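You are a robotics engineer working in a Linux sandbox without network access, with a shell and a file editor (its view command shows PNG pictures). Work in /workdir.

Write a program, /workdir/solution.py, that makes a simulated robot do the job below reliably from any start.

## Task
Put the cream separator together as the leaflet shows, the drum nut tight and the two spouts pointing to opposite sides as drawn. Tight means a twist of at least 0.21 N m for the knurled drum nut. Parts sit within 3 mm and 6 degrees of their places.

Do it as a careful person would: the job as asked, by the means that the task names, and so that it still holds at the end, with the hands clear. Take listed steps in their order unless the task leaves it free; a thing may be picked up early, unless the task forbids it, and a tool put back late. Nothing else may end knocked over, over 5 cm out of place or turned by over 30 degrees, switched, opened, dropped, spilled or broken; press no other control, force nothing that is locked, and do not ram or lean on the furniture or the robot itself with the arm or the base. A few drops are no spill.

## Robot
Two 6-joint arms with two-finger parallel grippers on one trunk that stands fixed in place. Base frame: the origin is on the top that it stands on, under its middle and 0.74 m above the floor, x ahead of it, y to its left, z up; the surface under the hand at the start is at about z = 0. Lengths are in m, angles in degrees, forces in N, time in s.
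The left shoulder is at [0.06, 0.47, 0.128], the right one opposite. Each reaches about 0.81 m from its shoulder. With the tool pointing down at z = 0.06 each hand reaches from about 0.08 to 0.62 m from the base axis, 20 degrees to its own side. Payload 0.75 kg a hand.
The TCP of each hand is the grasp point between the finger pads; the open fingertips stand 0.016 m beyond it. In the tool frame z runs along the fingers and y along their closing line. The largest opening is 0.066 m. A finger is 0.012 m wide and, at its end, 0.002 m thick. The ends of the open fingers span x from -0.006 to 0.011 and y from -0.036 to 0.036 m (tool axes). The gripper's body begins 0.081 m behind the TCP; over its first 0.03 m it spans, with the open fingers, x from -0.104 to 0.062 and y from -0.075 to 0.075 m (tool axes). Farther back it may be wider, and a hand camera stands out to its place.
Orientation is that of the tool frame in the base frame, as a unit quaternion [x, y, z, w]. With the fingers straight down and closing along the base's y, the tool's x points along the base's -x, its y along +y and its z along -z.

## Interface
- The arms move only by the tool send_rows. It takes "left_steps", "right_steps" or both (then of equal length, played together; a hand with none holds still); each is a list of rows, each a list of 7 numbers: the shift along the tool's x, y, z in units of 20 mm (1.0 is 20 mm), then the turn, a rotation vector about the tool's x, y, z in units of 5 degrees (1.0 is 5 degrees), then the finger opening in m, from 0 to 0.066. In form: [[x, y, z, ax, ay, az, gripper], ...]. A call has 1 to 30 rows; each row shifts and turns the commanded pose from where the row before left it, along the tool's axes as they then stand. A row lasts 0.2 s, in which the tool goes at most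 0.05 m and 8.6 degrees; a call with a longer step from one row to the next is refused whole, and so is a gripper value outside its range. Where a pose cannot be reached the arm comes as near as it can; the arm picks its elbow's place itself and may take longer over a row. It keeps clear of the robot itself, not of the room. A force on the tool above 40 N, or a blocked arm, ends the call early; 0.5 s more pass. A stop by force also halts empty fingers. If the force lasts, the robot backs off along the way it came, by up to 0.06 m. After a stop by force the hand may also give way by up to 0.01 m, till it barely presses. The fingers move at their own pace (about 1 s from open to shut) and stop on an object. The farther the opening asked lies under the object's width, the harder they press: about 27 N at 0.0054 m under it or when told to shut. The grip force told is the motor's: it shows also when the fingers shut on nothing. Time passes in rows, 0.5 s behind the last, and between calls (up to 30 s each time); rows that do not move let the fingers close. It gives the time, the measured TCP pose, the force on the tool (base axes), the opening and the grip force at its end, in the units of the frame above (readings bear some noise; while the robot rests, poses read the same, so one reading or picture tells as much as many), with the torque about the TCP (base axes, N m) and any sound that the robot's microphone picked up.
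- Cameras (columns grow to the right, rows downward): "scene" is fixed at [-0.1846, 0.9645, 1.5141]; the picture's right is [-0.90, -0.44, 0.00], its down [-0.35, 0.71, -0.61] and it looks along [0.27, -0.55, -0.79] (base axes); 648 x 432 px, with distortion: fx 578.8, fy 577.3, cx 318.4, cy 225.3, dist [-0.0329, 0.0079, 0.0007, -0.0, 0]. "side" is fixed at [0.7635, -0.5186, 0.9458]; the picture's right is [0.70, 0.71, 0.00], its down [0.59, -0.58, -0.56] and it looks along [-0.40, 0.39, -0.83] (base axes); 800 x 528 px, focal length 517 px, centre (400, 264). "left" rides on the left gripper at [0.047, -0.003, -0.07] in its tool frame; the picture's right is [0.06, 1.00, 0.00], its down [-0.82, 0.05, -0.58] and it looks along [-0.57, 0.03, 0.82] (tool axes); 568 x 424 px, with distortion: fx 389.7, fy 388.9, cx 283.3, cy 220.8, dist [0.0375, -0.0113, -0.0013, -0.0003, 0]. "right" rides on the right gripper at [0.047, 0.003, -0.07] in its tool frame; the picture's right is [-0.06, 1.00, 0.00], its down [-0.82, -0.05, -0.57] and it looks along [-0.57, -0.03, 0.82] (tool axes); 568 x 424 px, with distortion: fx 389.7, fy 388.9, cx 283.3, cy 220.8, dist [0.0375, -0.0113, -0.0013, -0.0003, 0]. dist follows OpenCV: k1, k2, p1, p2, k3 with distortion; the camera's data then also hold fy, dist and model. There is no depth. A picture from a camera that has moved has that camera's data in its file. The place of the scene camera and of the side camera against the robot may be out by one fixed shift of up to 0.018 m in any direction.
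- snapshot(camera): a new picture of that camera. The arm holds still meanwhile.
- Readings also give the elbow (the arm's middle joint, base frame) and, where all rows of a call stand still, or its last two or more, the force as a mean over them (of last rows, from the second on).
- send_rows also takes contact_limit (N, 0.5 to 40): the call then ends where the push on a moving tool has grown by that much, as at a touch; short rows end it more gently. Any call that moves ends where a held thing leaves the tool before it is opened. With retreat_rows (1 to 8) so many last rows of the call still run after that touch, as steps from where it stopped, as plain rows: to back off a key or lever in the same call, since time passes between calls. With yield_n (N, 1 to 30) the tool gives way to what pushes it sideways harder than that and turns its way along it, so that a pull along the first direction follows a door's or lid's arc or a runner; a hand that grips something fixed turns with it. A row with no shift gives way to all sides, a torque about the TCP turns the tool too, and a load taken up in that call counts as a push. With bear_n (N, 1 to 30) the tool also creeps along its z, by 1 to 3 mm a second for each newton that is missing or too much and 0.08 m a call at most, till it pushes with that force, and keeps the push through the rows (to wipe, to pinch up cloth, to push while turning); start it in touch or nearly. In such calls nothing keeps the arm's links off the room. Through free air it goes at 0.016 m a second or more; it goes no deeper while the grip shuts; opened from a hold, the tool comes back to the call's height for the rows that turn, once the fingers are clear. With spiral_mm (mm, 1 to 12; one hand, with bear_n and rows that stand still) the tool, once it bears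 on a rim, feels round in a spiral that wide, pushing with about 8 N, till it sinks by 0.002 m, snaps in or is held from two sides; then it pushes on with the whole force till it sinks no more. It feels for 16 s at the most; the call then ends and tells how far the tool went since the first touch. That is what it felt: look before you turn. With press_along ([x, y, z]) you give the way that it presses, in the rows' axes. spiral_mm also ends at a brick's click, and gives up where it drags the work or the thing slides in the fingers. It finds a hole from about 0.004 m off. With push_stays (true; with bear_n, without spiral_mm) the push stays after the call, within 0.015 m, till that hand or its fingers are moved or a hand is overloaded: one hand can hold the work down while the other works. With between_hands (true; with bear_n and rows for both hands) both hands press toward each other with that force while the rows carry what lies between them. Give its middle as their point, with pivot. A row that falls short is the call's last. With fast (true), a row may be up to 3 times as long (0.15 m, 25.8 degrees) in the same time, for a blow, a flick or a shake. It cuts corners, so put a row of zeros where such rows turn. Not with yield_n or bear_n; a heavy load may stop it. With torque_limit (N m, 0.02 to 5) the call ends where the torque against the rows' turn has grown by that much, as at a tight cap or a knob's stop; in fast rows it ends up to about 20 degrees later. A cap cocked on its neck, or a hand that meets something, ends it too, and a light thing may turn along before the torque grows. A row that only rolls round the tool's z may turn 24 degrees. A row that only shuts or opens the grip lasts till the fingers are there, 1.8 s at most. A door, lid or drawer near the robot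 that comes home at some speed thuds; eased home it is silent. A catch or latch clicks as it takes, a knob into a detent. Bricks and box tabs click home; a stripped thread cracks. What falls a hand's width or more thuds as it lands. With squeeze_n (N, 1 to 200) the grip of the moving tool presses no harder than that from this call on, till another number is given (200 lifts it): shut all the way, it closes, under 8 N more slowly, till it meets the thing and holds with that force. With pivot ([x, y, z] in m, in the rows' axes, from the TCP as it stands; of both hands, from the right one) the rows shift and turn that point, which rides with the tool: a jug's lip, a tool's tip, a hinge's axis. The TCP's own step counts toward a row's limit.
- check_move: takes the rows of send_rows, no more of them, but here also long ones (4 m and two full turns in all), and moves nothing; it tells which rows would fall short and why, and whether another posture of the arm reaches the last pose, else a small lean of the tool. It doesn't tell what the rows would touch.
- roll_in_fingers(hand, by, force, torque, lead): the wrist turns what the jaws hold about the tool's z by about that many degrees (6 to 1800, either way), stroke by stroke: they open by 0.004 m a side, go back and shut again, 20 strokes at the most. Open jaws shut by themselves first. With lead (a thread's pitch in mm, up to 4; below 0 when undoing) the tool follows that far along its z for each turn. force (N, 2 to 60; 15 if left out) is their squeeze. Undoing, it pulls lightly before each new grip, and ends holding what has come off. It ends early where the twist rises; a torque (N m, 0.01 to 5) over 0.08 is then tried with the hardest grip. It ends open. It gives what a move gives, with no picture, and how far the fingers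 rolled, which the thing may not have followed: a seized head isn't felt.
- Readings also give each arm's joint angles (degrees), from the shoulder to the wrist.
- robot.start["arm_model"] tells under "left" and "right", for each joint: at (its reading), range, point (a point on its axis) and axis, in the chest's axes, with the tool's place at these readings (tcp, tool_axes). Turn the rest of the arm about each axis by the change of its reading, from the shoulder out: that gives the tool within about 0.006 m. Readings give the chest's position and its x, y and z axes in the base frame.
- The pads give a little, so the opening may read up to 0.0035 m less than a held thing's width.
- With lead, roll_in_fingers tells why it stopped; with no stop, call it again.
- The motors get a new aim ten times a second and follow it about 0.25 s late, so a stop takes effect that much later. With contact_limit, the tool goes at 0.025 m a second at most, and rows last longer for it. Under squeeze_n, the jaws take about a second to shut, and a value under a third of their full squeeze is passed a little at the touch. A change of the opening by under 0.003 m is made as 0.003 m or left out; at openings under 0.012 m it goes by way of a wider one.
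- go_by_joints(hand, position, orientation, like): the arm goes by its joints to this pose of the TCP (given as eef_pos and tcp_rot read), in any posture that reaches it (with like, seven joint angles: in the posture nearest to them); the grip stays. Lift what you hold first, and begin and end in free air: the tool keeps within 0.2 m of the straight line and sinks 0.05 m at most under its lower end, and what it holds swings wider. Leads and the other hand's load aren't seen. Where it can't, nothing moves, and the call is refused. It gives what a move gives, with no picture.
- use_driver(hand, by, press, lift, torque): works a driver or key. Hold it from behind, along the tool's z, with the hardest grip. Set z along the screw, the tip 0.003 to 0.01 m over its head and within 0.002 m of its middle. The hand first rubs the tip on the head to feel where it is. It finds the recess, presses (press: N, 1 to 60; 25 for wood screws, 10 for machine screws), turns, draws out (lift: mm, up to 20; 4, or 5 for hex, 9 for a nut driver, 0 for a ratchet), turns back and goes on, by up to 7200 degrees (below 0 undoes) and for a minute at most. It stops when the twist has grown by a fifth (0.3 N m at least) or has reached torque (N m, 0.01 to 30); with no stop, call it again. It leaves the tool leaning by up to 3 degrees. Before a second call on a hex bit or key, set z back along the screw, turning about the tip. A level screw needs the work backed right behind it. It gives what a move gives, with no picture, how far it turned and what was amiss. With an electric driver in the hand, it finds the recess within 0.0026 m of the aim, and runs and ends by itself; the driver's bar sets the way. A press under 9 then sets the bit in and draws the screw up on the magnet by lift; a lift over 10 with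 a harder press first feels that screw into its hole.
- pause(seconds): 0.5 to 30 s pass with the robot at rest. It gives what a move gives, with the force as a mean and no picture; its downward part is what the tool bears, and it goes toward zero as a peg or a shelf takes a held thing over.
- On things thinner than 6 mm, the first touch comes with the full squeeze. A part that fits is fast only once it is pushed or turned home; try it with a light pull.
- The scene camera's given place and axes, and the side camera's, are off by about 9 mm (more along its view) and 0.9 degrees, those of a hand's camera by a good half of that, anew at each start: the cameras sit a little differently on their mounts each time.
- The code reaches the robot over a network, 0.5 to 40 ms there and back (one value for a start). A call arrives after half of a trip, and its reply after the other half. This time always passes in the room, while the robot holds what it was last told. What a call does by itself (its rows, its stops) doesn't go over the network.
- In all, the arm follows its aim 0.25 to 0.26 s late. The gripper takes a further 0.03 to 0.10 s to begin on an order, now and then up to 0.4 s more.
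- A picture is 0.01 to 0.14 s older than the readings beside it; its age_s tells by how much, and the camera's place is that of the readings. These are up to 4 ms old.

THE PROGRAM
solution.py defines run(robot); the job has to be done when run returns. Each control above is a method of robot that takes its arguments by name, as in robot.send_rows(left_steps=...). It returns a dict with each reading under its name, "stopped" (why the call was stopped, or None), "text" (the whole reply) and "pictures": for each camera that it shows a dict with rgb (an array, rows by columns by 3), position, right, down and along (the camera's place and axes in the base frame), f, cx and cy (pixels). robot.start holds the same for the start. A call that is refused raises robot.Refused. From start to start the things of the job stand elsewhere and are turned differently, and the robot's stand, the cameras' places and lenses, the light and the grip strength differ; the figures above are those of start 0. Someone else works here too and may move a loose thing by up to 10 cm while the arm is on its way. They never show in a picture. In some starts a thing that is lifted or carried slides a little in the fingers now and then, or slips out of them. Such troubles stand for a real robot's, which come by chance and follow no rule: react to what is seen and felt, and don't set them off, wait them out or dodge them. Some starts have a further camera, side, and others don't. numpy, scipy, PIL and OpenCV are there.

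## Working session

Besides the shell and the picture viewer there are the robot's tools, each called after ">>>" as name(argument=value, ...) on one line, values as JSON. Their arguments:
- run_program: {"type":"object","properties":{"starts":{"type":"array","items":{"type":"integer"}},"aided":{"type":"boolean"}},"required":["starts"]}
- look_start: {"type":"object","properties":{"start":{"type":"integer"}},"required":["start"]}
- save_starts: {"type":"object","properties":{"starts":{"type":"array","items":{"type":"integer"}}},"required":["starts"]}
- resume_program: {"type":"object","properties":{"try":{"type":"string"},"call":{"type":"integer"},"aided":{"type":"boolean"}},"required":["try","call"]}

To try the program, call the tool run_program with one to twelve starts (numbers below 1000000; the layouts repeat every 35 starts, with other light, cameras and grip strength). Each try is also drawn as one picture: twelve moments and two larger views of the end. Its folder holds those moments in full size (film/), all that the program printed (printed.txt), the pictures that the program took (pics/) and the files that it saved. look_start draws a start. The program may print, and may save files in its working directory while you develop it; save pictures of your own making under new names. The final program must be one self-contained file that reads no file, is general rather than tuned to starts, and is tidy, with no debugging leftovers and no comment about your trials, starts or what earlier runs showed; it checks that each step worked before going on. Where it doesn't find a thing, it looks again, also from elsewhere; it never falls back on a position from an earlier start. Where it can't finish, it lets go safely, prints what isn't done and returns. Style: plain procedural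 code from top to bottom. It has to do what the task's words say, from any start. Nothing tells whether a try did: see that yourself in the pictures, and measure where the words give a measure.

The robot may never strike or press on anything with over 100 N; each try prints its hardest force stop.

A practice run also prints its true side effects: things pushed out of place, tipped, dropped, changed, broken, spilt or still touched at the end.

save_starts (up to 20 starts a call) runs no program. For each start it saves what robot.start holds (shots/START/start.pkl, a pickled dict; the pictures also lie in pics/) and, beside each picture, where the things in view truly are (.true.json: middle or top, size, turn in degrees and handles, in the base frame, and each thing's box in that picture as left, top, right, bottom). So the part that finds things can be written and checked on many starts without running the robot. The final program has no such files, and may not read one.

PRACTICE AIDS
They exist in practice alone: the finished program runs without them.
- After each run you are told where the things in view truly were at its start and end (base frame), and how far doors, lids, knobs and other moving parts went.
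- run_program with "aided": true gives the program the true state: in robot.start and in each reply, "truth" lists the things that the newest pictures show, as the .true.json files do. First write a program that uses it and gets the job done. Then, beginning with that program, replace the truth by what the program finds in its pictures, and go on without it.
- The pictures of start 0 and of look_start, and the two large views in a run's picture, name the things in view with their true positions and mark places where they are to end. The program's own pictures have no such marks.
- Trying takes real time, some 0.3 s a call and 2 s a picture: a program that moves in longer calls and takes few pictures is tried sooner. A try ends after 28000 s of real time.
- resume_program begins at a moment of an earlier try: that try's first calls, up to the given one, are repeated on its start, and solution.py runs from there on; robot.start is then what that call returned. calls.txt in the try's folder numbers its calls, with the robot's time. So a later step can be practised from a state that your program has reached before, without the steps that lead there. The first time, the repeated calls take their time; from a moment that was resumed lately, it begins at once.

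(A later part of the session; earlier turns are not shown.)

View /workdir/dev/v/a.png

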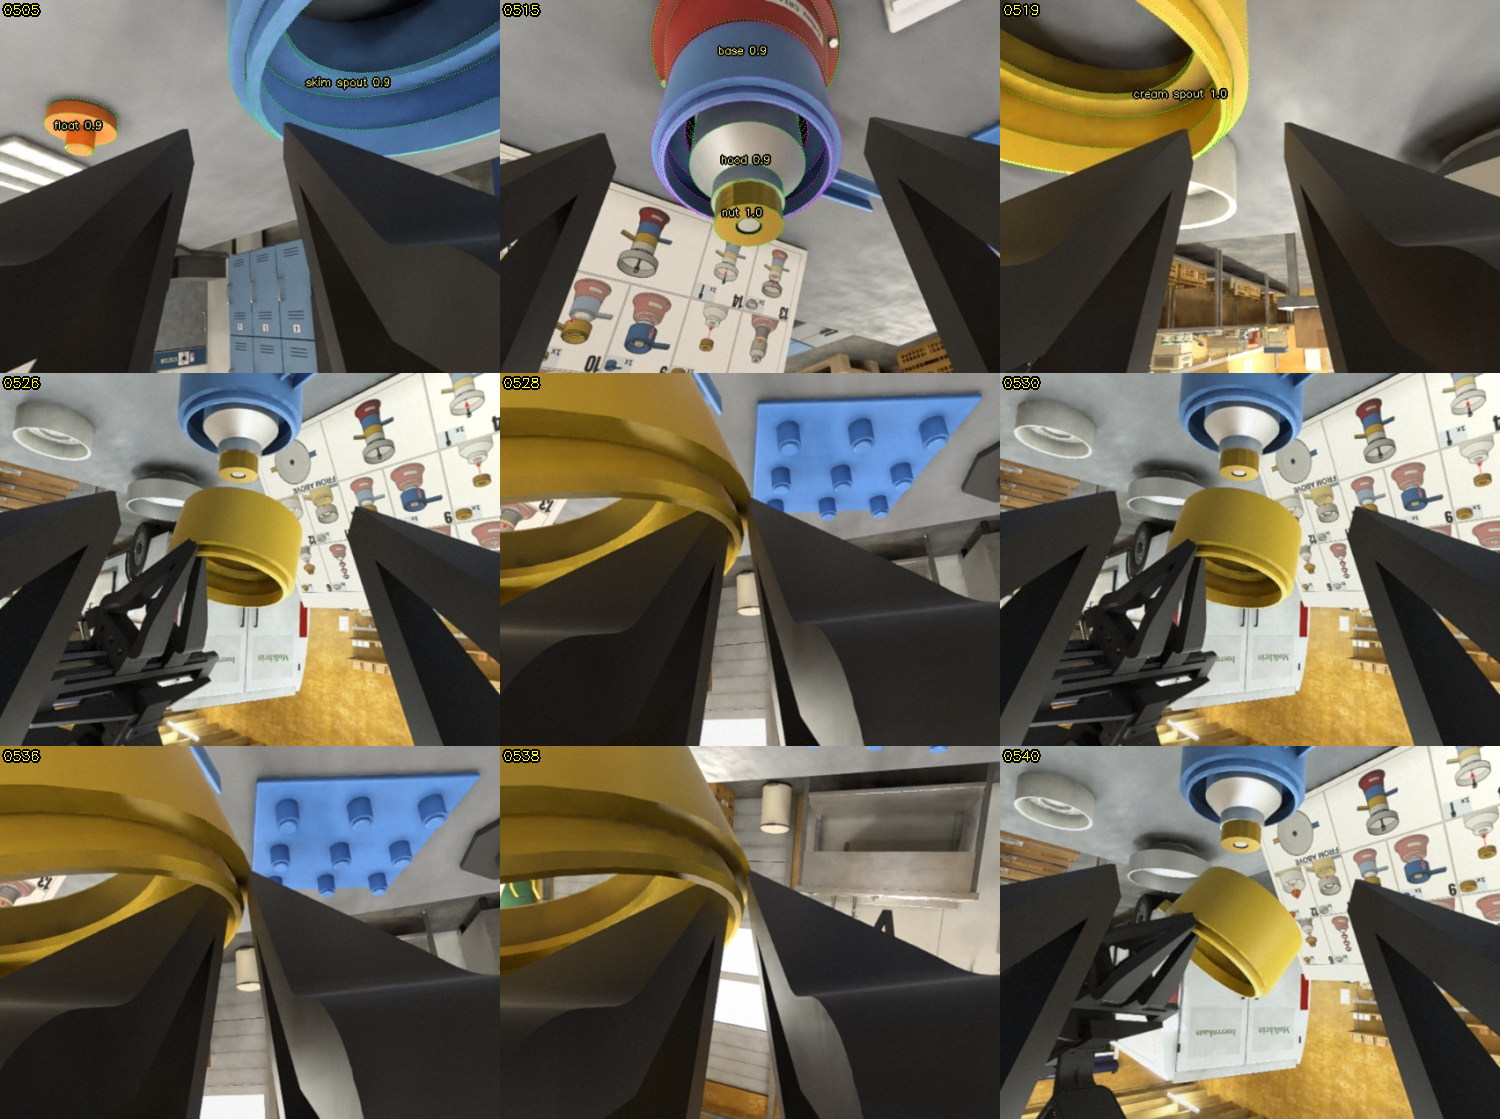

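View /workdir/dev/v/b.png

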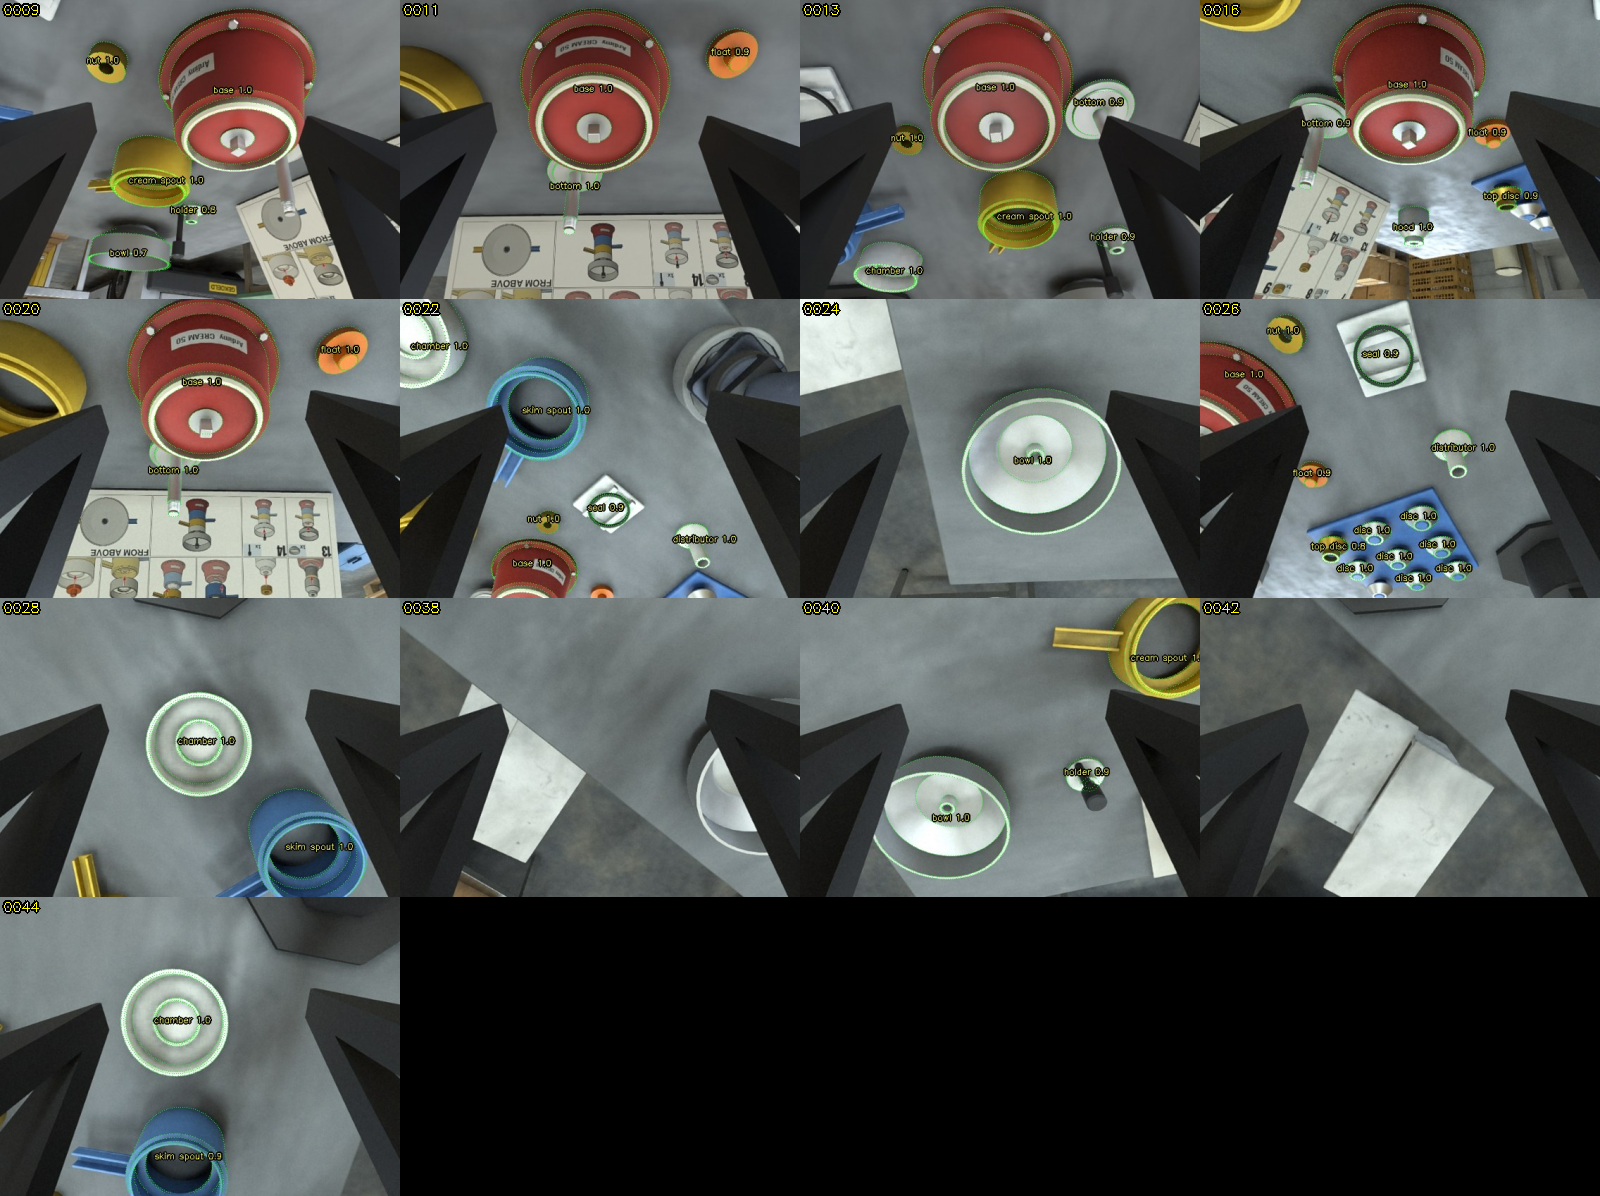

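```bash
cd /workdir; wc -l src/*.py; cat src/10_head.py src/20_shapes.py src/30_vision.py
```

```text
   182 src/10_head.py
    83 src/20_shapes.py
   248 src/30_vision.py
    92 src/35_room.py
   236 src/40_motion.py
   141 src/50_model.py
   311 src/60_finding.py
   250 src/65_looking.py
   763 src/70_handling.py
    59 src/90_main.py
  2365 total
"""Puts the cream separator together.

All parts are found and measured by fitting their outlines in the pictures of the hand cameras.
The same fits calibrate the arms. Lengths are in mm and angles in radians unless a name or a
comment says otherwise; a pose is a 4 x 4 matrix.
"""
from types import SimpleNamespace as Record

import cv2
import numpy as np
from scipy.sparse.csgraph import dijkstra
from scipy.spatial import cKDTree
from scipy.spatial.transform import Rotation

DEG = np.pi / 180
X, Y, Z = np.eye(3)
HANDS = ("left", "right")


class Mishap(Exception):
    """Something did not go as meant; the step in hand is begun again."""


# ---------------------------------------------------------------------------------------------
# Poses and kinematics

SHOULDER = {"left": np.array([60.0, 470.0, 128.0]), "right": np.array([60.0, -470.0, 128.0])}
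JOINT_SIGNS = {"left": np.array([-1, 1, 1, -1, 1, -1]), "right": np.ones(6)}
UPPER_ARM = np.array([60.0, 0.0, 300.0])
FOREARM = 300.0
WRIST_TO_TOOL = 199.7
JOINT_RANGE = np.array([[-170, -100, 16, -165, 12, -170], [170, 67, 172, 165, 123, 170]]) * DEG


def frame(position=(0, 0, 0), rotation=np.eye(3)):
    pose = np.eye(4)
    pose[:3, :3], pose[:3, 3] = rotation, position
    return pose


def turn(vector):
    """The rotation matrix of a rotation vector."""
    return cv2.Rodrigues(np.array(vector, float))[0]


def turn_between(start, end):
    """The rotation vector, in outer axes, that takes one pose's axes to another's."""
    return Rotation.from_matrix(end[:3, :3] @ start[:3, :3].T).as_rotvec()


def moved(pose, shift=(0, 0, 0), spin=(0, 0, 0)):
    """The pose shifted, and turned about its own origin, both in outer axes."""
    return frame(pose[:3, 3] + shift, turn(spin) @ pose[:3, :3])


def raised(pose, height):
    return moved(pose, height * Z)


def turned_about(pose, centre, spin):
    return frame(centre, turn(spin)) @ frame(-centre) @ pose


def carry(pose, points):
    return points @ pose[:3, :3].T + pose[:3, 3]


def local(pose, points):
    return (points - pose[:3, 3]) @ pose[:3, :3]


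def invert(pose):
    return np.linalg.inv(pose)


def length(vectors):
    return np.linalg.norm(vectors, axis=-1)


def unit(vectors):
    return vectors / np.maximum(length(vectors), 1e-12)[..., None]


def wrap(angle):
    return (angle + np.pi) % (2 * np.pi) - np.pi


def yaw_of(pose):
    return np.arctan2(pose[1, 0] - pose[0, 1], pose[0, 0] + pose[1, 1])


def lean_of(pose):
    return np.arccos(np.clip(pose[2, 2], -1, 1))


def aligned(pose, other):
    """The pose moved onto the origin and z axis of another, without a turn about that axis."""
    axis = np.cross(pose[:3, 2], other[:3, 2])
    angle = np.arctan2(length(axis), pose[:3, 2] @ other[:3, 2])
    return frame(other[:3, 3], turn(unit(axis) * angle) @ pose[:3, :3])


def pointing(yaw, tilt):
    """Tool axes with a level closing line and the fingers tilted from straight down toward yaw."""
    return turn(yaw * Z) @ turn((np.pi - tilt) * Y)


def grid(*axes):
    return np.stack(np.meshgrid(*axes, indexing="ij"), -1).reshape(-1, len(axes)).astype(float)


def span(half, step):
    count = int(round(half / step))
    return np.arange(-count, count + 1) * step


def chain(hand, q):
    """The tool's pose at these joint angles, each joint's axis, and a point on each axis."""
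    waist = turn(q[0] * Z)
    upper = waist @ turn(q[1] * Y)
    fore = upper @ turn(q[2] * Y)
    rolled = fore @ turn(q[3] * Z)
    tool = rolled @ turn(q[4] * Y) @ turn(q[5] * Z)
    shoulder = SHOULDER[hand]
    elbow = shoulder + upper @ UPPER_ARM
    wrist = elbow + FOREARM * fore[:, 2]
    axes = np.array([Z, waist[:, 1], waist[:, 1], fore[:, 2], rolled[:, 1], tool[:, 2]])
    points = np.array([shoulder, shoulder, elbow, wrist, wrist, wrist])
    return frame(wrist + WRIST_TO_TOOL * tool[:, 2], tool), axes, points


def unchain(hand, pose):
    """The joint angles for a tool pose, elbow up; None where the arm is too short."""
    wrist = pose[:3, 3] - WRIST_TO_TOOL * pose[:3, 2] - SHOULDER[hand]
    upper, crook = length(UPPER_ARM), np.arctan2(UPPER_ARM[0], UPPER_ARM[2])
    cosine = (wrist @ wrist - upper ** 2 - FOREARM ** 2) / (2 * upper * FOREARM)
    if abs(cosine) > 1:
        return None
    bend = np.arccos(cosine)
    waist = np.arctan2(wrist[1], wrist[0])
    rise = (np.arctan2(length(wrist[:2]), wrist[2])
            - np.arctan2(FOREARM * np.sin(bend), upper + FOREARM * cosine))
    rest = (turn(waist * Z) @ turn((rise + bend) * Y)).T @ pose[:3, :3]
    return np.array([waist, rise - crook, bend + crook, np.arctan2(rest[1, 2], rest[0, 2]),
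                     np.arccos(np.clip(rest[2, 2], -1, 1)), np.arctan2(rest[2, 1], -rest[2, 0])])


def true_joints(arm):
    return arm.read + arm.offsets


def tool_pose(arm, q=None):
    """Where the tool truly is, by the arm's calibration."""
    return arm.stand @ chain(arm.hand, true_joints(arm) if q is None else q)[0]


def joints_for(arm, pose):
    """The true joint angles that put the tool at this pose; None if they are out of range."""
    q = unchain(arm.hand, invert(arm.stand) @ pose)
    return q if q is not None and joint_room(arm, q) > 0 else None


def joint_room(arm, q):
    """How far the nearest joint is from the end of its range."""
    read = q - arm.offsets
    return min((read - JOINT_RANGE[0]).min(), (JOINT_RANGE[1] - read).min(), q[2] - 24 * DEG, read[2] - 22 * DEG)


def read_pose(reading, hand):
    return frame(1000 * np.array(reading[hand + "_eef_pos"]),
                 Rotation.from_quat(reading[hand + "_tcp_rot"]).as_matrix())


def read_joints(reading, hand):
    """The joint readings, made finer with the help of the pose reading."""
    q = np.array(reading[hand + "_joint angles"])[[0, 1, 3, 4, 5, 6]] * DEG * JOINT_SIGNS[hand]
    pose, axes, points = chain(hand, q)
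    told = read_pose(reading, hand)
    rows = np.vstack([np.cross(axes, pose[:3, 3] - points).T, axes.T * 900, np.eye(6) * 1200])
    gaps = np.r_[told[:3, 3] - pose[:3, 3], turn_between(pose, told) * 900, np.zeros(6)]
    return q + np.linalg.lstsq(rows * np.r_[[10] * 3, [1] * 9][:, None],
                               gaps * np.r_[[10] * 3, [1] * 9], rcond=None)[0]


# ---------------------------------------------------------------------------------------------
# Shapes: a profile (radius, height) that is turned about the z axis, or straight edges

def shape(colour, profile=(), faint=(), edges=(), box=None, rest=0.0):
    """faint: profile corners that make no edge in a picture; box: the low and high corner of
    what stands out from the profile; rest: the height at which it is laid out."""
    profile = np.array(profile, float).reshape(-1, 2)
    radius, height = profile.max(0, initial=0)
    closed = np.vstack([profile, profile[-1:] * [1, 0], profile[:1]])
    return Record(colour=colour, profile=profile, closed=closed, faint=faint, rest=rest, radius=radius, height=height,
                  edges=np.array(edges, float).reshape(-1, 2, 3), distances=None,
                  box=None if box is None else np.array(box, float))


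def polyline(*corners):
    return list(zip(corners, corners[1:]))


def mirrored(edges):
    return edges + [[(x, -y, z) for x, y, z in edge] for edge in edges]


def arc(radius, height, start, end, centre=(0, 0)):
    return polyline(*[(centre[0] + radius * np.cos(angle), centre[1] + radius * np.sin(angle), height)
                      for angle in np.linspace(start, end, 7) * DEG])


def finger_corners(opening):
    """The outline of the finger on the tool's +y side, as its hand's camera sees it."""
    corners = np.array([[15.0, 15.1, -15], [8.8, 1.55, 16.1], [8.8, 0.05, 16.1], [-1.0, -0.1, 15.9],
                        [-17.85, 4.6, -30]])
    return corners + Y * opening / 2


SHAPES = {
    "base": shape("red", [(72.1, 0), (72.1, 6), (70.1, 8), (62, 8), (53, 65), (46.6, 65), (46.6, 70),
                          (44.8, 72), (42, 72), (42.1, 65), (14, 65), (14, 67), (0, 67)], faint=(7, 10)),
    "bottom": shape("white", [(10, 0), (10, 15), (32, 15), (32, 21), (26, 21), (25, 24), (7, 24), (7, 87),
                              (5.8, 87), (5.8, 97), (5, 97), (5, 100), (0, 100)], faint=(0, 1, 8, 9, 10)),
    "seal": shape("black", [(30, 0), (30, 4), (26.3, 4), (26.3, 0), (30, 0)], faint=(4,), rest=16),
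    "distributor": shape("white", [(25, 0), (25, 1.8), (13.4, 15.4), (10, 15.3), (10, 53), (9.4, 54),
                                   (7.3, 54), (7.3, 0)], faint=(5,)),
    "disc": shape("white", [(25.5, 0), (25.5, 1.7), (13.85, 15), (10.5, 15), (10.5, 11.7), (13.85, 11.7),
                            (24.5, 0.1)], faint=(4, 6), rest=20.7),
    "top disc": shape("yellow", [(25.5, 0), (25.5, 1.7), (13.8, 14.5), (13.8, 23.1), (10.45, 23.1),
                                 (10.45, 11.7), (13.8, 11.7), (24.5, 0.1)], faint=(5, 7), rest=20.7),
    "hood": shape("white", [(31.05, 0), (31.05, 37), (18, 52), (18, 62), (7.4, 62), (7.4, 58), (14, 58), (14, 51),
                            (27.2, 36), (27.2, 0)], faint=(5, 6, 7, 8)),
    "nut": shape("yellow", [(16, 0), (16, 14), (6.25, 14), (6.25, 0)]),
    "skim spout": shape("blue", [(51, 0), (51, 60), (46.9, 60), (46.5, 65.5), (44.9, 67), (43.3, 66.9),
                                 (43.5, 55.5), (47, 55), (47.2, 38.4), (36, 38.4), (36, 35.5)],
                        box=[(50, -9, 26), (117, 9, 49)]),
    "cream spout": shape("yellow", [(51, 0), (51, 46), (46.9, 46), (46.5, 51.5), (44.9, 53), (43.3, 52.9),
                                    (43.5, 41.5), (47, 41), (47.2, 24.4), (36, 24.4), (36, 21.5)],
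                         box=[(50, -9, 10), (117, 9, 35)]),
    "chamber": shape("white", [(51, 0), (51, 38), (48.5, 38), (47, 36.5), (47, 12), (24.5, 12), (24.5, 19),
                               (22.5, 19), (21.5, 18), (21.5, 12), (0, 12)]),
    "float": shape("orange", [(20, 0), (20, 9.8), (8, 9.8), (8, 22.8), (7, 24), (0, 24)]),
    "bowl": shape("white", [(46.5, 0), (46.5, 8), (85.9, 35.3), (85.9, 72.1), (82.3, 72.1), (82.3, 35.4),
                            (48, 10.1), (11, 10.1), (11, 28), (7.4, 28), (6, 26.5), (6, 10)], faint=(0, 1, 11)),
    "tap": shape("black", [(5.5, 0), (5.5, 59.6), (11, 59.6), (11, 82), (9, 84), (0, 84)], faint=(1,)),
    "holder": shape("white", [(26, 0), (26.1, 5.3), (10.9, 7), (11.1, 27.6), (6.1, 27.6), (6, 5)], faint=(5,)),
    "peg": shape("blue", [(14, 0), (14, 22), (10, 36), (0, 36)]),
    "seal stand": shape("white", [(50, 0), (50, 6), (40, 16), (0, 16)]),
    "arm foot": shape("black", [(110, 0), (110, 20), (60, 20), (60, 150), (0, 150)]),
    "pole": shape("black", [(52, 0), (52, 90), (25, 90), (25, 600), (0, 600)]),
    "leaflet": shape("white", box=[(0, -212, 0), (170, 212, 305)]),
}

# Edges that tell how a thing is turned about its axis
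LEAFLET_LEAN = turn(27 * DEG * Y)
MARKS = {
    "base": mirrored(arc(3.8, 11, 0, 360, (47.1, 47.1)) + arc(3.8, 11, 0, 360, (-47.1, 47.1))),
    "bottom": (polyline(*[(10.8 * x, 10.8 * y, 0) for x, y in ((1, 1), (-1, 1), (-1, -1), (1, -1), (1, 1))])
               + mirrored([[(x, 10.8, z), (x, 10.8, z + 5)] for x in (-10.8, 10.8) for z in (0, 2, 4, 6, 8, 10)])),
    "skim spout": mirrored([[(53, y, 48), (115, y, 38)] for y in (6.3, 8.9)]),
    "cream spout": mirrored([[(53, y, 34), (115, y, 22)] for y in (6.3, 8.9)]),
    "seal": mirrored([[(-33, y, 0), (33, y, 0)] for y in (14.5, 21.7)]
                     + polyline((-36, 0, -10), (-36, 40, -10), (36, 40, -10), (36, 0, -10))),
    "leaflet": mirrored(polyline((0, 0, 2), (0, 210, 2), LEAFLET_LEAN @ (0, 210, 290))),
}


# ---------------------------------------------------------------------------------------------
# Fitting shapes in pictures

def make_view(picture):
    rgb = picture["rgb"]
    told = frame(1000 * np.array(picture["position"]), Rotation.from_matrix(
        np.array([picture["right"], picture["down"], picture["along"]]).T).as_matrix())
    return Record(rgb=rgb, told=told, pose=told, light=None, directions=None, colours=None, adjusted=False,
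                  focal=np.array([picture["f"], picture.get("fy", picture["f"])]),
                  centre=np.array([picture["cx"], picture["cy"]]),
                  lens=np.array(picture.get("dist", np.zeros(5))),
                  size=np.array(rgb.shape[1::-1]), covered=np.zeros(rgb.shape[:2], np.uint8))


def project(view, points):
    seen = local(view.pose, points)
    depth = np.maximum(seen[..., 2], 1.0)
    x, y = np.clip(seen[..., 0] / depth, -9, 9), np.clip(seen[..., 1] / depth, -9, 9)
    k1, k2, p1, p2, k3 = view.lens
    r2 = np.minimum(x * x + y * y, 1.5)
    gain = 1 + r2 * (k1 + r2 * (k2 + r2 * k3))
    return view.centre + view.focal * np.stack([x * gain + 2 * p1 * x * y + p2 * (r2 + 2 * x * x),
                                                y * gain + 2 * p2 * x * y + p1 * (r2 + 2 * y * y)], -1)


def pixel_motion(view, points):
    """For each point, the 2 x 3 matrix that tells how its pixel moves when it does."""
    seen = local(view.pose, points)
    slope = seen[:, :2] / seen[:, 2:]
    axes = view.pose[:3, :3].T
    return (axes[:2] - slope[:, :, None] * axes[2]) * (view.focal / seen[:, 2:])[:, :, None]


def pixels_on_level(view, pixels, height):
    """Where the rays of these pixels meet a level plane."""
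    rays = np.c_[(pixels - view.centre) / view.focal, np.ones(len(pixels))] @ view.pose[:3, :3].T
    eye = view.pose[:3, 3]
    return eye + rays * ((height - eye[2]) / np.minimum(rays[:, 2], -1e-3))[:, None]


def in_sight(view, pixels, border=4):
    inside = ((pixels > border) & (pixels < view.size - 1 - border)).all(-1)
    column, row = pixels[inside].astype(int).T
    inside[inside] = view.covered[row, column] == 0
    return inside


def hidden_by(profile, points, eye):
    """Which points a turned profile hides from the eye; all in the profile's own frame."""
    rays = unit(eye - points)
    rays[np.abs(rays[:, 2]) < 1e-4, 2] = 1e-4
    (r, z), (dr, dz) = profile[:-1].T, np.diff(profile, axis=0).T
    t0, t1 = (z - points[:, 2:]) / rays[:, 2:], dz / rays[:, 2:]
    x0, y0 = points[:, :1] + t0 * rays[:, :1], points[:, 1:2] + t0 * rays[:, 1:2]
    x1, y1 = t1 * rays[:, :1], t1 * rays[:, 1:2]
    a, b, c = x1 * x1 + y1 * y1 - dr * dr + 1e-30, x0 * x1 + y0 * y1 - r * dr, x0 * x0 + y0 * y0 - r * r
    square = b * b - a * c
    root = np.sqrt(np.maximum(square, 0))
    hit = np.zeros(square.shape, bool)
    for s in ((root - b) / a, (-root - b) / a):
        hit |= (square > 0) & (s >= 0) & (s <= 1) & (t0 + s * t1 > 0.5)
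    return hit.any(1)


def outline(form, eye, spacing):
    """Points on the edges that a shape shows to the eye, and their tangents, in its own frame."""
    points, tangents = [], []
    reach, bearing = max(length(eye[:2]), 1e-6), np.arctan2(eye[1], eye[0])
    for index, (r, z) in enumerate(form.profile):
        if r > 0 and index not in form.faint:
            count = int(np.clip(2 * np.pi * r / spacing, 10, 480))
            angles = bearing + (np.arange(count) + 0.5) * 2 * np.pi / count
            cos, sin = np.cos(angles), np.sin(angles)
            points.append(np.stack([r * cos, r * sin, np.full(count, z)], 1))
            tangents.append(np.stack([-sin, cos, np.zeros(count)], 1))
    lines = list(form.edges)
    for index, ((r0, z0), (r1, z1)) in enumerate(zip(form.profile, form.profile[1:])):
        if z1 - z0 > 2.5 and not {index, index + 1} <= set(form.faint):
            cosine = (r0 + (r1 - r0) * (eye[2] - z0) / (z1 - z0)) / reach
            for angle in bearing + np.array([-1, 1]) * np.arccos(cosine) if abs(cosine) < 1 else ():
                side = np.array([np.cos(angle), np.sin(angle), 0])
                lines.append((r0 * side + z0 * Z, r1 * side + z1 * Z))
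    for start, end in lines:
        along, ray = end - start, unit(eye - start)
        count = int(np.clip(length(along - ray * (along @ ray)) / spacing, 1, 60))
        points.append(start + along * ((np.arange(count) + 0.5) / count)[:, None])
        tangents.append(np.tile(unit(along), (count, 1)))
    points, tangents = np.vstack(points), np.vstack(tangents)
    shown = ~hidden_by(form.closed, points, eye) if len(form.profile) else slice(None)
    return points[shown], tangents[shown]


def unhidden(points, eye, others):
    """Which points no other thing hides from the eye."""
    shown = np.ones(len(points), bool)
    rays = eye - points
    for other in others:
        form = other.shape
        offset = carry(other.pose, Z * form.height / 2) - points
        along = np.clip((offset * rays).sum(1) / (rays * rays).sum(1), 0, 1)
        near = shown & (length(offset - along[:, None] * rays) < np.hypot(form.radius, form.height / 2))
        if near.any() and len(form.profile):
            shown[near] = ~hidden_by(form.profile, local(other.pose, points[near]), local(other.pose, eye))
    return shown


def visible_edges(view, form, pose, others=(), pixel_step=3.0):
    """Edge points of a shape that the picture should show, their normals in the picture, and the
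    share of its outline that they make up."""
    eye = view.pose[:3, 3]
    spacing = pixel_step * length(carry(pose, Z * form.height / 2) - eye) / view.focal[0]
    points, tangents = outline(form, local(pose, eye), spacing)
    total = max(len(points), 1)
    points, tangents = carry(pose, points), tangents @ pose[:3, :3].T
    keep = in_sight(view, project(view, points)) & (local(view.pose, points)[:, 2] > 10)
    keep[keep] = unhidden(points[keep], eye, others)
    points, tangents = points[keep], tangents[keep]
    along = unit(project(view, points + 0.1 * tangents) - project(view, points))
    return points, along[:, ::-1] * [1, -1], len(points) / total


def direction_maps(view):
    """For each of twelve directions, how clearly each pixel lies on an edge across it."""
    if view.directions is None:
        image = cv2.GaussianBlur(view.rgb.astype(np.float32), (0, 0), 0.6)
        gain = 0.5 / np.sqrt(cv2.blur(image, (5, 5)) + 4)
        gx, gy = cv2.Sobel(image, -1, 1, 0) * gain, cv2.Sobel(image, -1, 0, 1) * gain
        xx, xy, yy = (cv2.transform(product, np.ones((1, 3))) for product in (gx * gx, gx * gy, gy * gy))
        power = xx + yy
        strength = power / (power + 0.5 * cv2.GaussianBlur(power, (0, 0), 2.5) + 2) * (view.covered == 0)
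        angle = (np.arctan2(2 * xy, xx - yy) * (128 / np.pi)).round().astype(int).astype(np.uint8)
        maps = []
        for index in range(12):
            table = (255 * np.cos(np.pi * (np.arange(256) / 256 - index / 12)) ** 8).astype(np.float32)
            maps.append(cv2.GaussianBlur(strength * cv2.LUT(angle, table), (0, 0), 1.1).astype(np.uint8))
        view.directions = np.stack(maps)
        view.directions[:, [0, -1]] = view.directions[:, :, [0, -1]] = 0
    return view.directions


def colour_maps(view):
    """Which pixels have each of the parts' colours, against the grey of the table."""
    if view.colours is None:
        rgb = cv2.GaussianBlur(view.rgb, (0, 0), 0.8) + np.float32(6)
        sample = rgb[::6, ::6][view.covered[::6, ::6] == 0]
        tint = sample.max(1) / sample.min(1)
        grey = np.median(sample[tint < max(1.35, np.quantile(tint, 0.2))], axis=0)
        r, g, b = cv2.split(rgb / grey)
        view.colours = {"red": (r > 1.45 * g) & (g < 1.3 * b), "orange": (r > 1.3 * g) & (g > 1.2 * b),
                        "yellow": (g > 1.25 * b) & (r > 0.9 * g) & (r < 1.55 * g), "blue": b > 1.3 * r}
        plain = ~np.any(list(view.colours.values()), axis=0)
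        view.colours.update(black=plain & (g < 0.7), white=plain & (g > 0.5))
    return view.colours


def colour_share(view, form, fit):
    """The share of a fit's edges that have the shape's colour on one side at least."""
    sides = [np.clip(fit.pixels + k * fit.normals + 0.5, 0, view.size - 1).astype(int) for k in (-2, 2)]
    mask = colour_maps(view)[form.colour]
    return np.mean(np.any([mask[side[:, 1], side[:, 0]] for side in sides], axis=0))


def edge_scores(view, points, normals, shifts, groups=1):
    """For each shift of the points, how well they lie on edges of the picture (0 to 1). With
    several groups of directions, a good score needs edges in each of them."""
    maps = direction_maps(view)
    layers = np.round(np.arctan2(normals[:, 1], normals[:, 0]) * 12 / np.pi).astype(np.int32) % 12
    start, motion = project(view, points) + 0.5, pixel_motion(view, points)
    column, row = (np.clip(shifts @ motion[:, k].T + start[:, k], 0, view.size[k] - 1).astype(np.int32)
                   for k in (0, 1))
    members = (layers[:, None] * groups // 12 == np.arange(groups)).astype(np.float32)
    means = maps.ravel()[(layers * view.size[1] + row) * view.size[0] + column] @ members / (members.sum(0) + 1)
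    return (means / 255).prod(1) ** (1 / groups)


def ranked_poses(view, form, poses, shifts, others=()):
    """These poses, each with the best of these shifts, in the order of how well they lie on edges."""
    ranked = []
    for pose in poses:
        points, normals, _ = visible_edges(view, form, pose, others, 6.0)
        every = len(points) // 100 + 1
        scores = edge_scores(view, points[::every], normals[::every], shifts) if len(points) >= 10 else None
        ranked.append((0.0, pose) if scores is None else (scores.max(), moved(pose, shifts[scores.argmax()])))
    return [pose for _, pose in sorted(ranked, key=lambda entry: -entry[0])]


def sight_shifts(view, pose, across, along):
    """A grid of shifts across and along the line of sight, about a pixel and a half apart."""
    ray = pose[:3, 3] - view.pose[:3, 3]
    step = max(1.5 * length(ray) / view.focal[0], across / 14)
    side = unit(np.cross(ray, view.pose[:3, 1]))
    axes = np.array([side, np.cross(unit(ray), side), unit(ray)])
    return grid(span(across, step), span(across, step), span(along, 4 * step)) @ axes


def find_edges(view, pixels, normals, width):
    """For each pixel, the offset along its normal to the most likely edge, and that edge's strength."""
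    if view.light is None:
        view.light = cv2.GaussianBlur((view.rgb / np.float32(255)) ** 2.2, (0, 0), 0.6)
    offsets = span(np.ceil(2.5 * width) + 1, 0.5)
    line = pixels[:, None] + offsets[:, None] * normals[:, None]
    beside = (normals[:, ::-1] * [1, -1])[:, None]
    colours = sum(cv2.remap(view.light, (line + k * beside).astype(np.float32), None, cv2.INTER_LINEAR,
                            borderMode=cv2.BORDER_REPLICATE) for k in (-1, 0, 1)) / 3
    change = length(colours[:, 2:] - colours[:, :-2])
    before, middle, after = change[:, :-2], change[:, 1:-1], change[:, 2:]
    offsets, strength = offsets[2:-2], 30 * middle / (colours[:, 2:-2].mean(2) + 0.002) ** 0.77
    merit = ((middle >= after) & (middle > before)) * np.sqrt(strength) * np.exp(-0.5 * (offsets / width) ** 2)
    pick = np.arange(len(pixels)), merit.argmax(1)
    a, b, c = before[pick], middle[pick], after[pick]
    fine = np.clip(0.25 * (a - c) / np.minimum(a - 2 * b + c, -1e-6), -0.5, 0.5)
    return offsets[pick[1]] + fine, strength[pick] * (merit[pick] > 0)


def spread(shift, spin):
    """The covariance of a pose that is unsure by so much along and about each axis."""
    return np.diag(np.r_[np.ones(3) * shift, np.ones(3) * spin] ** 2)


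def fit_pose(view, form, pose, others=(), slack=spread(3.0, 2 * DEG), widths=(2.0, 1.5, 1.0, 1.0),
             expected=None):
    """Draws a shape's pose onto the picture's edges, held near the expected pose by its slack.
    Gives None if too little of it is in sight."""
    start = pose if expected is None else expected
    stiffness = np.linalg.inv(slack)
    for index, width in enumerate(widths):
        if index % 2 == 0:
            points, normals, share = visible_edges(view, form, pose, others)
            if len(points) < 20:
                return None
            own = local(pose, points)
        points = carry(pose, own)
        offsets, strength = find_edges(view, project(view, points), normals, width)
        weights = 2 * np.clip((strength - 2) / 8, 0, 1) / (1 + (offsets / (0.7 * width)) ** 2) ** 2
        shift = np.einsum("ni,nij->nj", normals, pixel_motion(view, points))
        rows = np.c_[shift, np.cross(points - pose[:3, 3], shift)]
        if len(form.profile):                  # a turn about its own axis does not show
            rows[:, 3:] -= np.outer(rows[:, 3:] @ pose[:3, 2], pose[:3, 2])
        information, pull = rows.T @ (rows * weights[:, None]), rows.T @ (weights * offsets)
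        back = np.r_[start[:3, 3] - pose[:3, 3], turn_between(pose, start)]
        step = np.linalg.solve(information + stiffness, pull + stiffness @ back)
        pose = moved(pose, step[:3], step[3:])
    rest = np.linalg.solve(information + stiffness / 30, pull - information @ step)
    matched = (np.abs(offsets - rows @ step) < np.maximum(0.8, 0.25 * length(shift))) & (strength > 3)
    return Record(pose=pose, unbiased=moved(pose, rest[:3], rest[3:]), information=information, share=share,
                  pixels=project(view, carry(pose, own)), normals=normals, matched=matched, quality=matched.mean())
```

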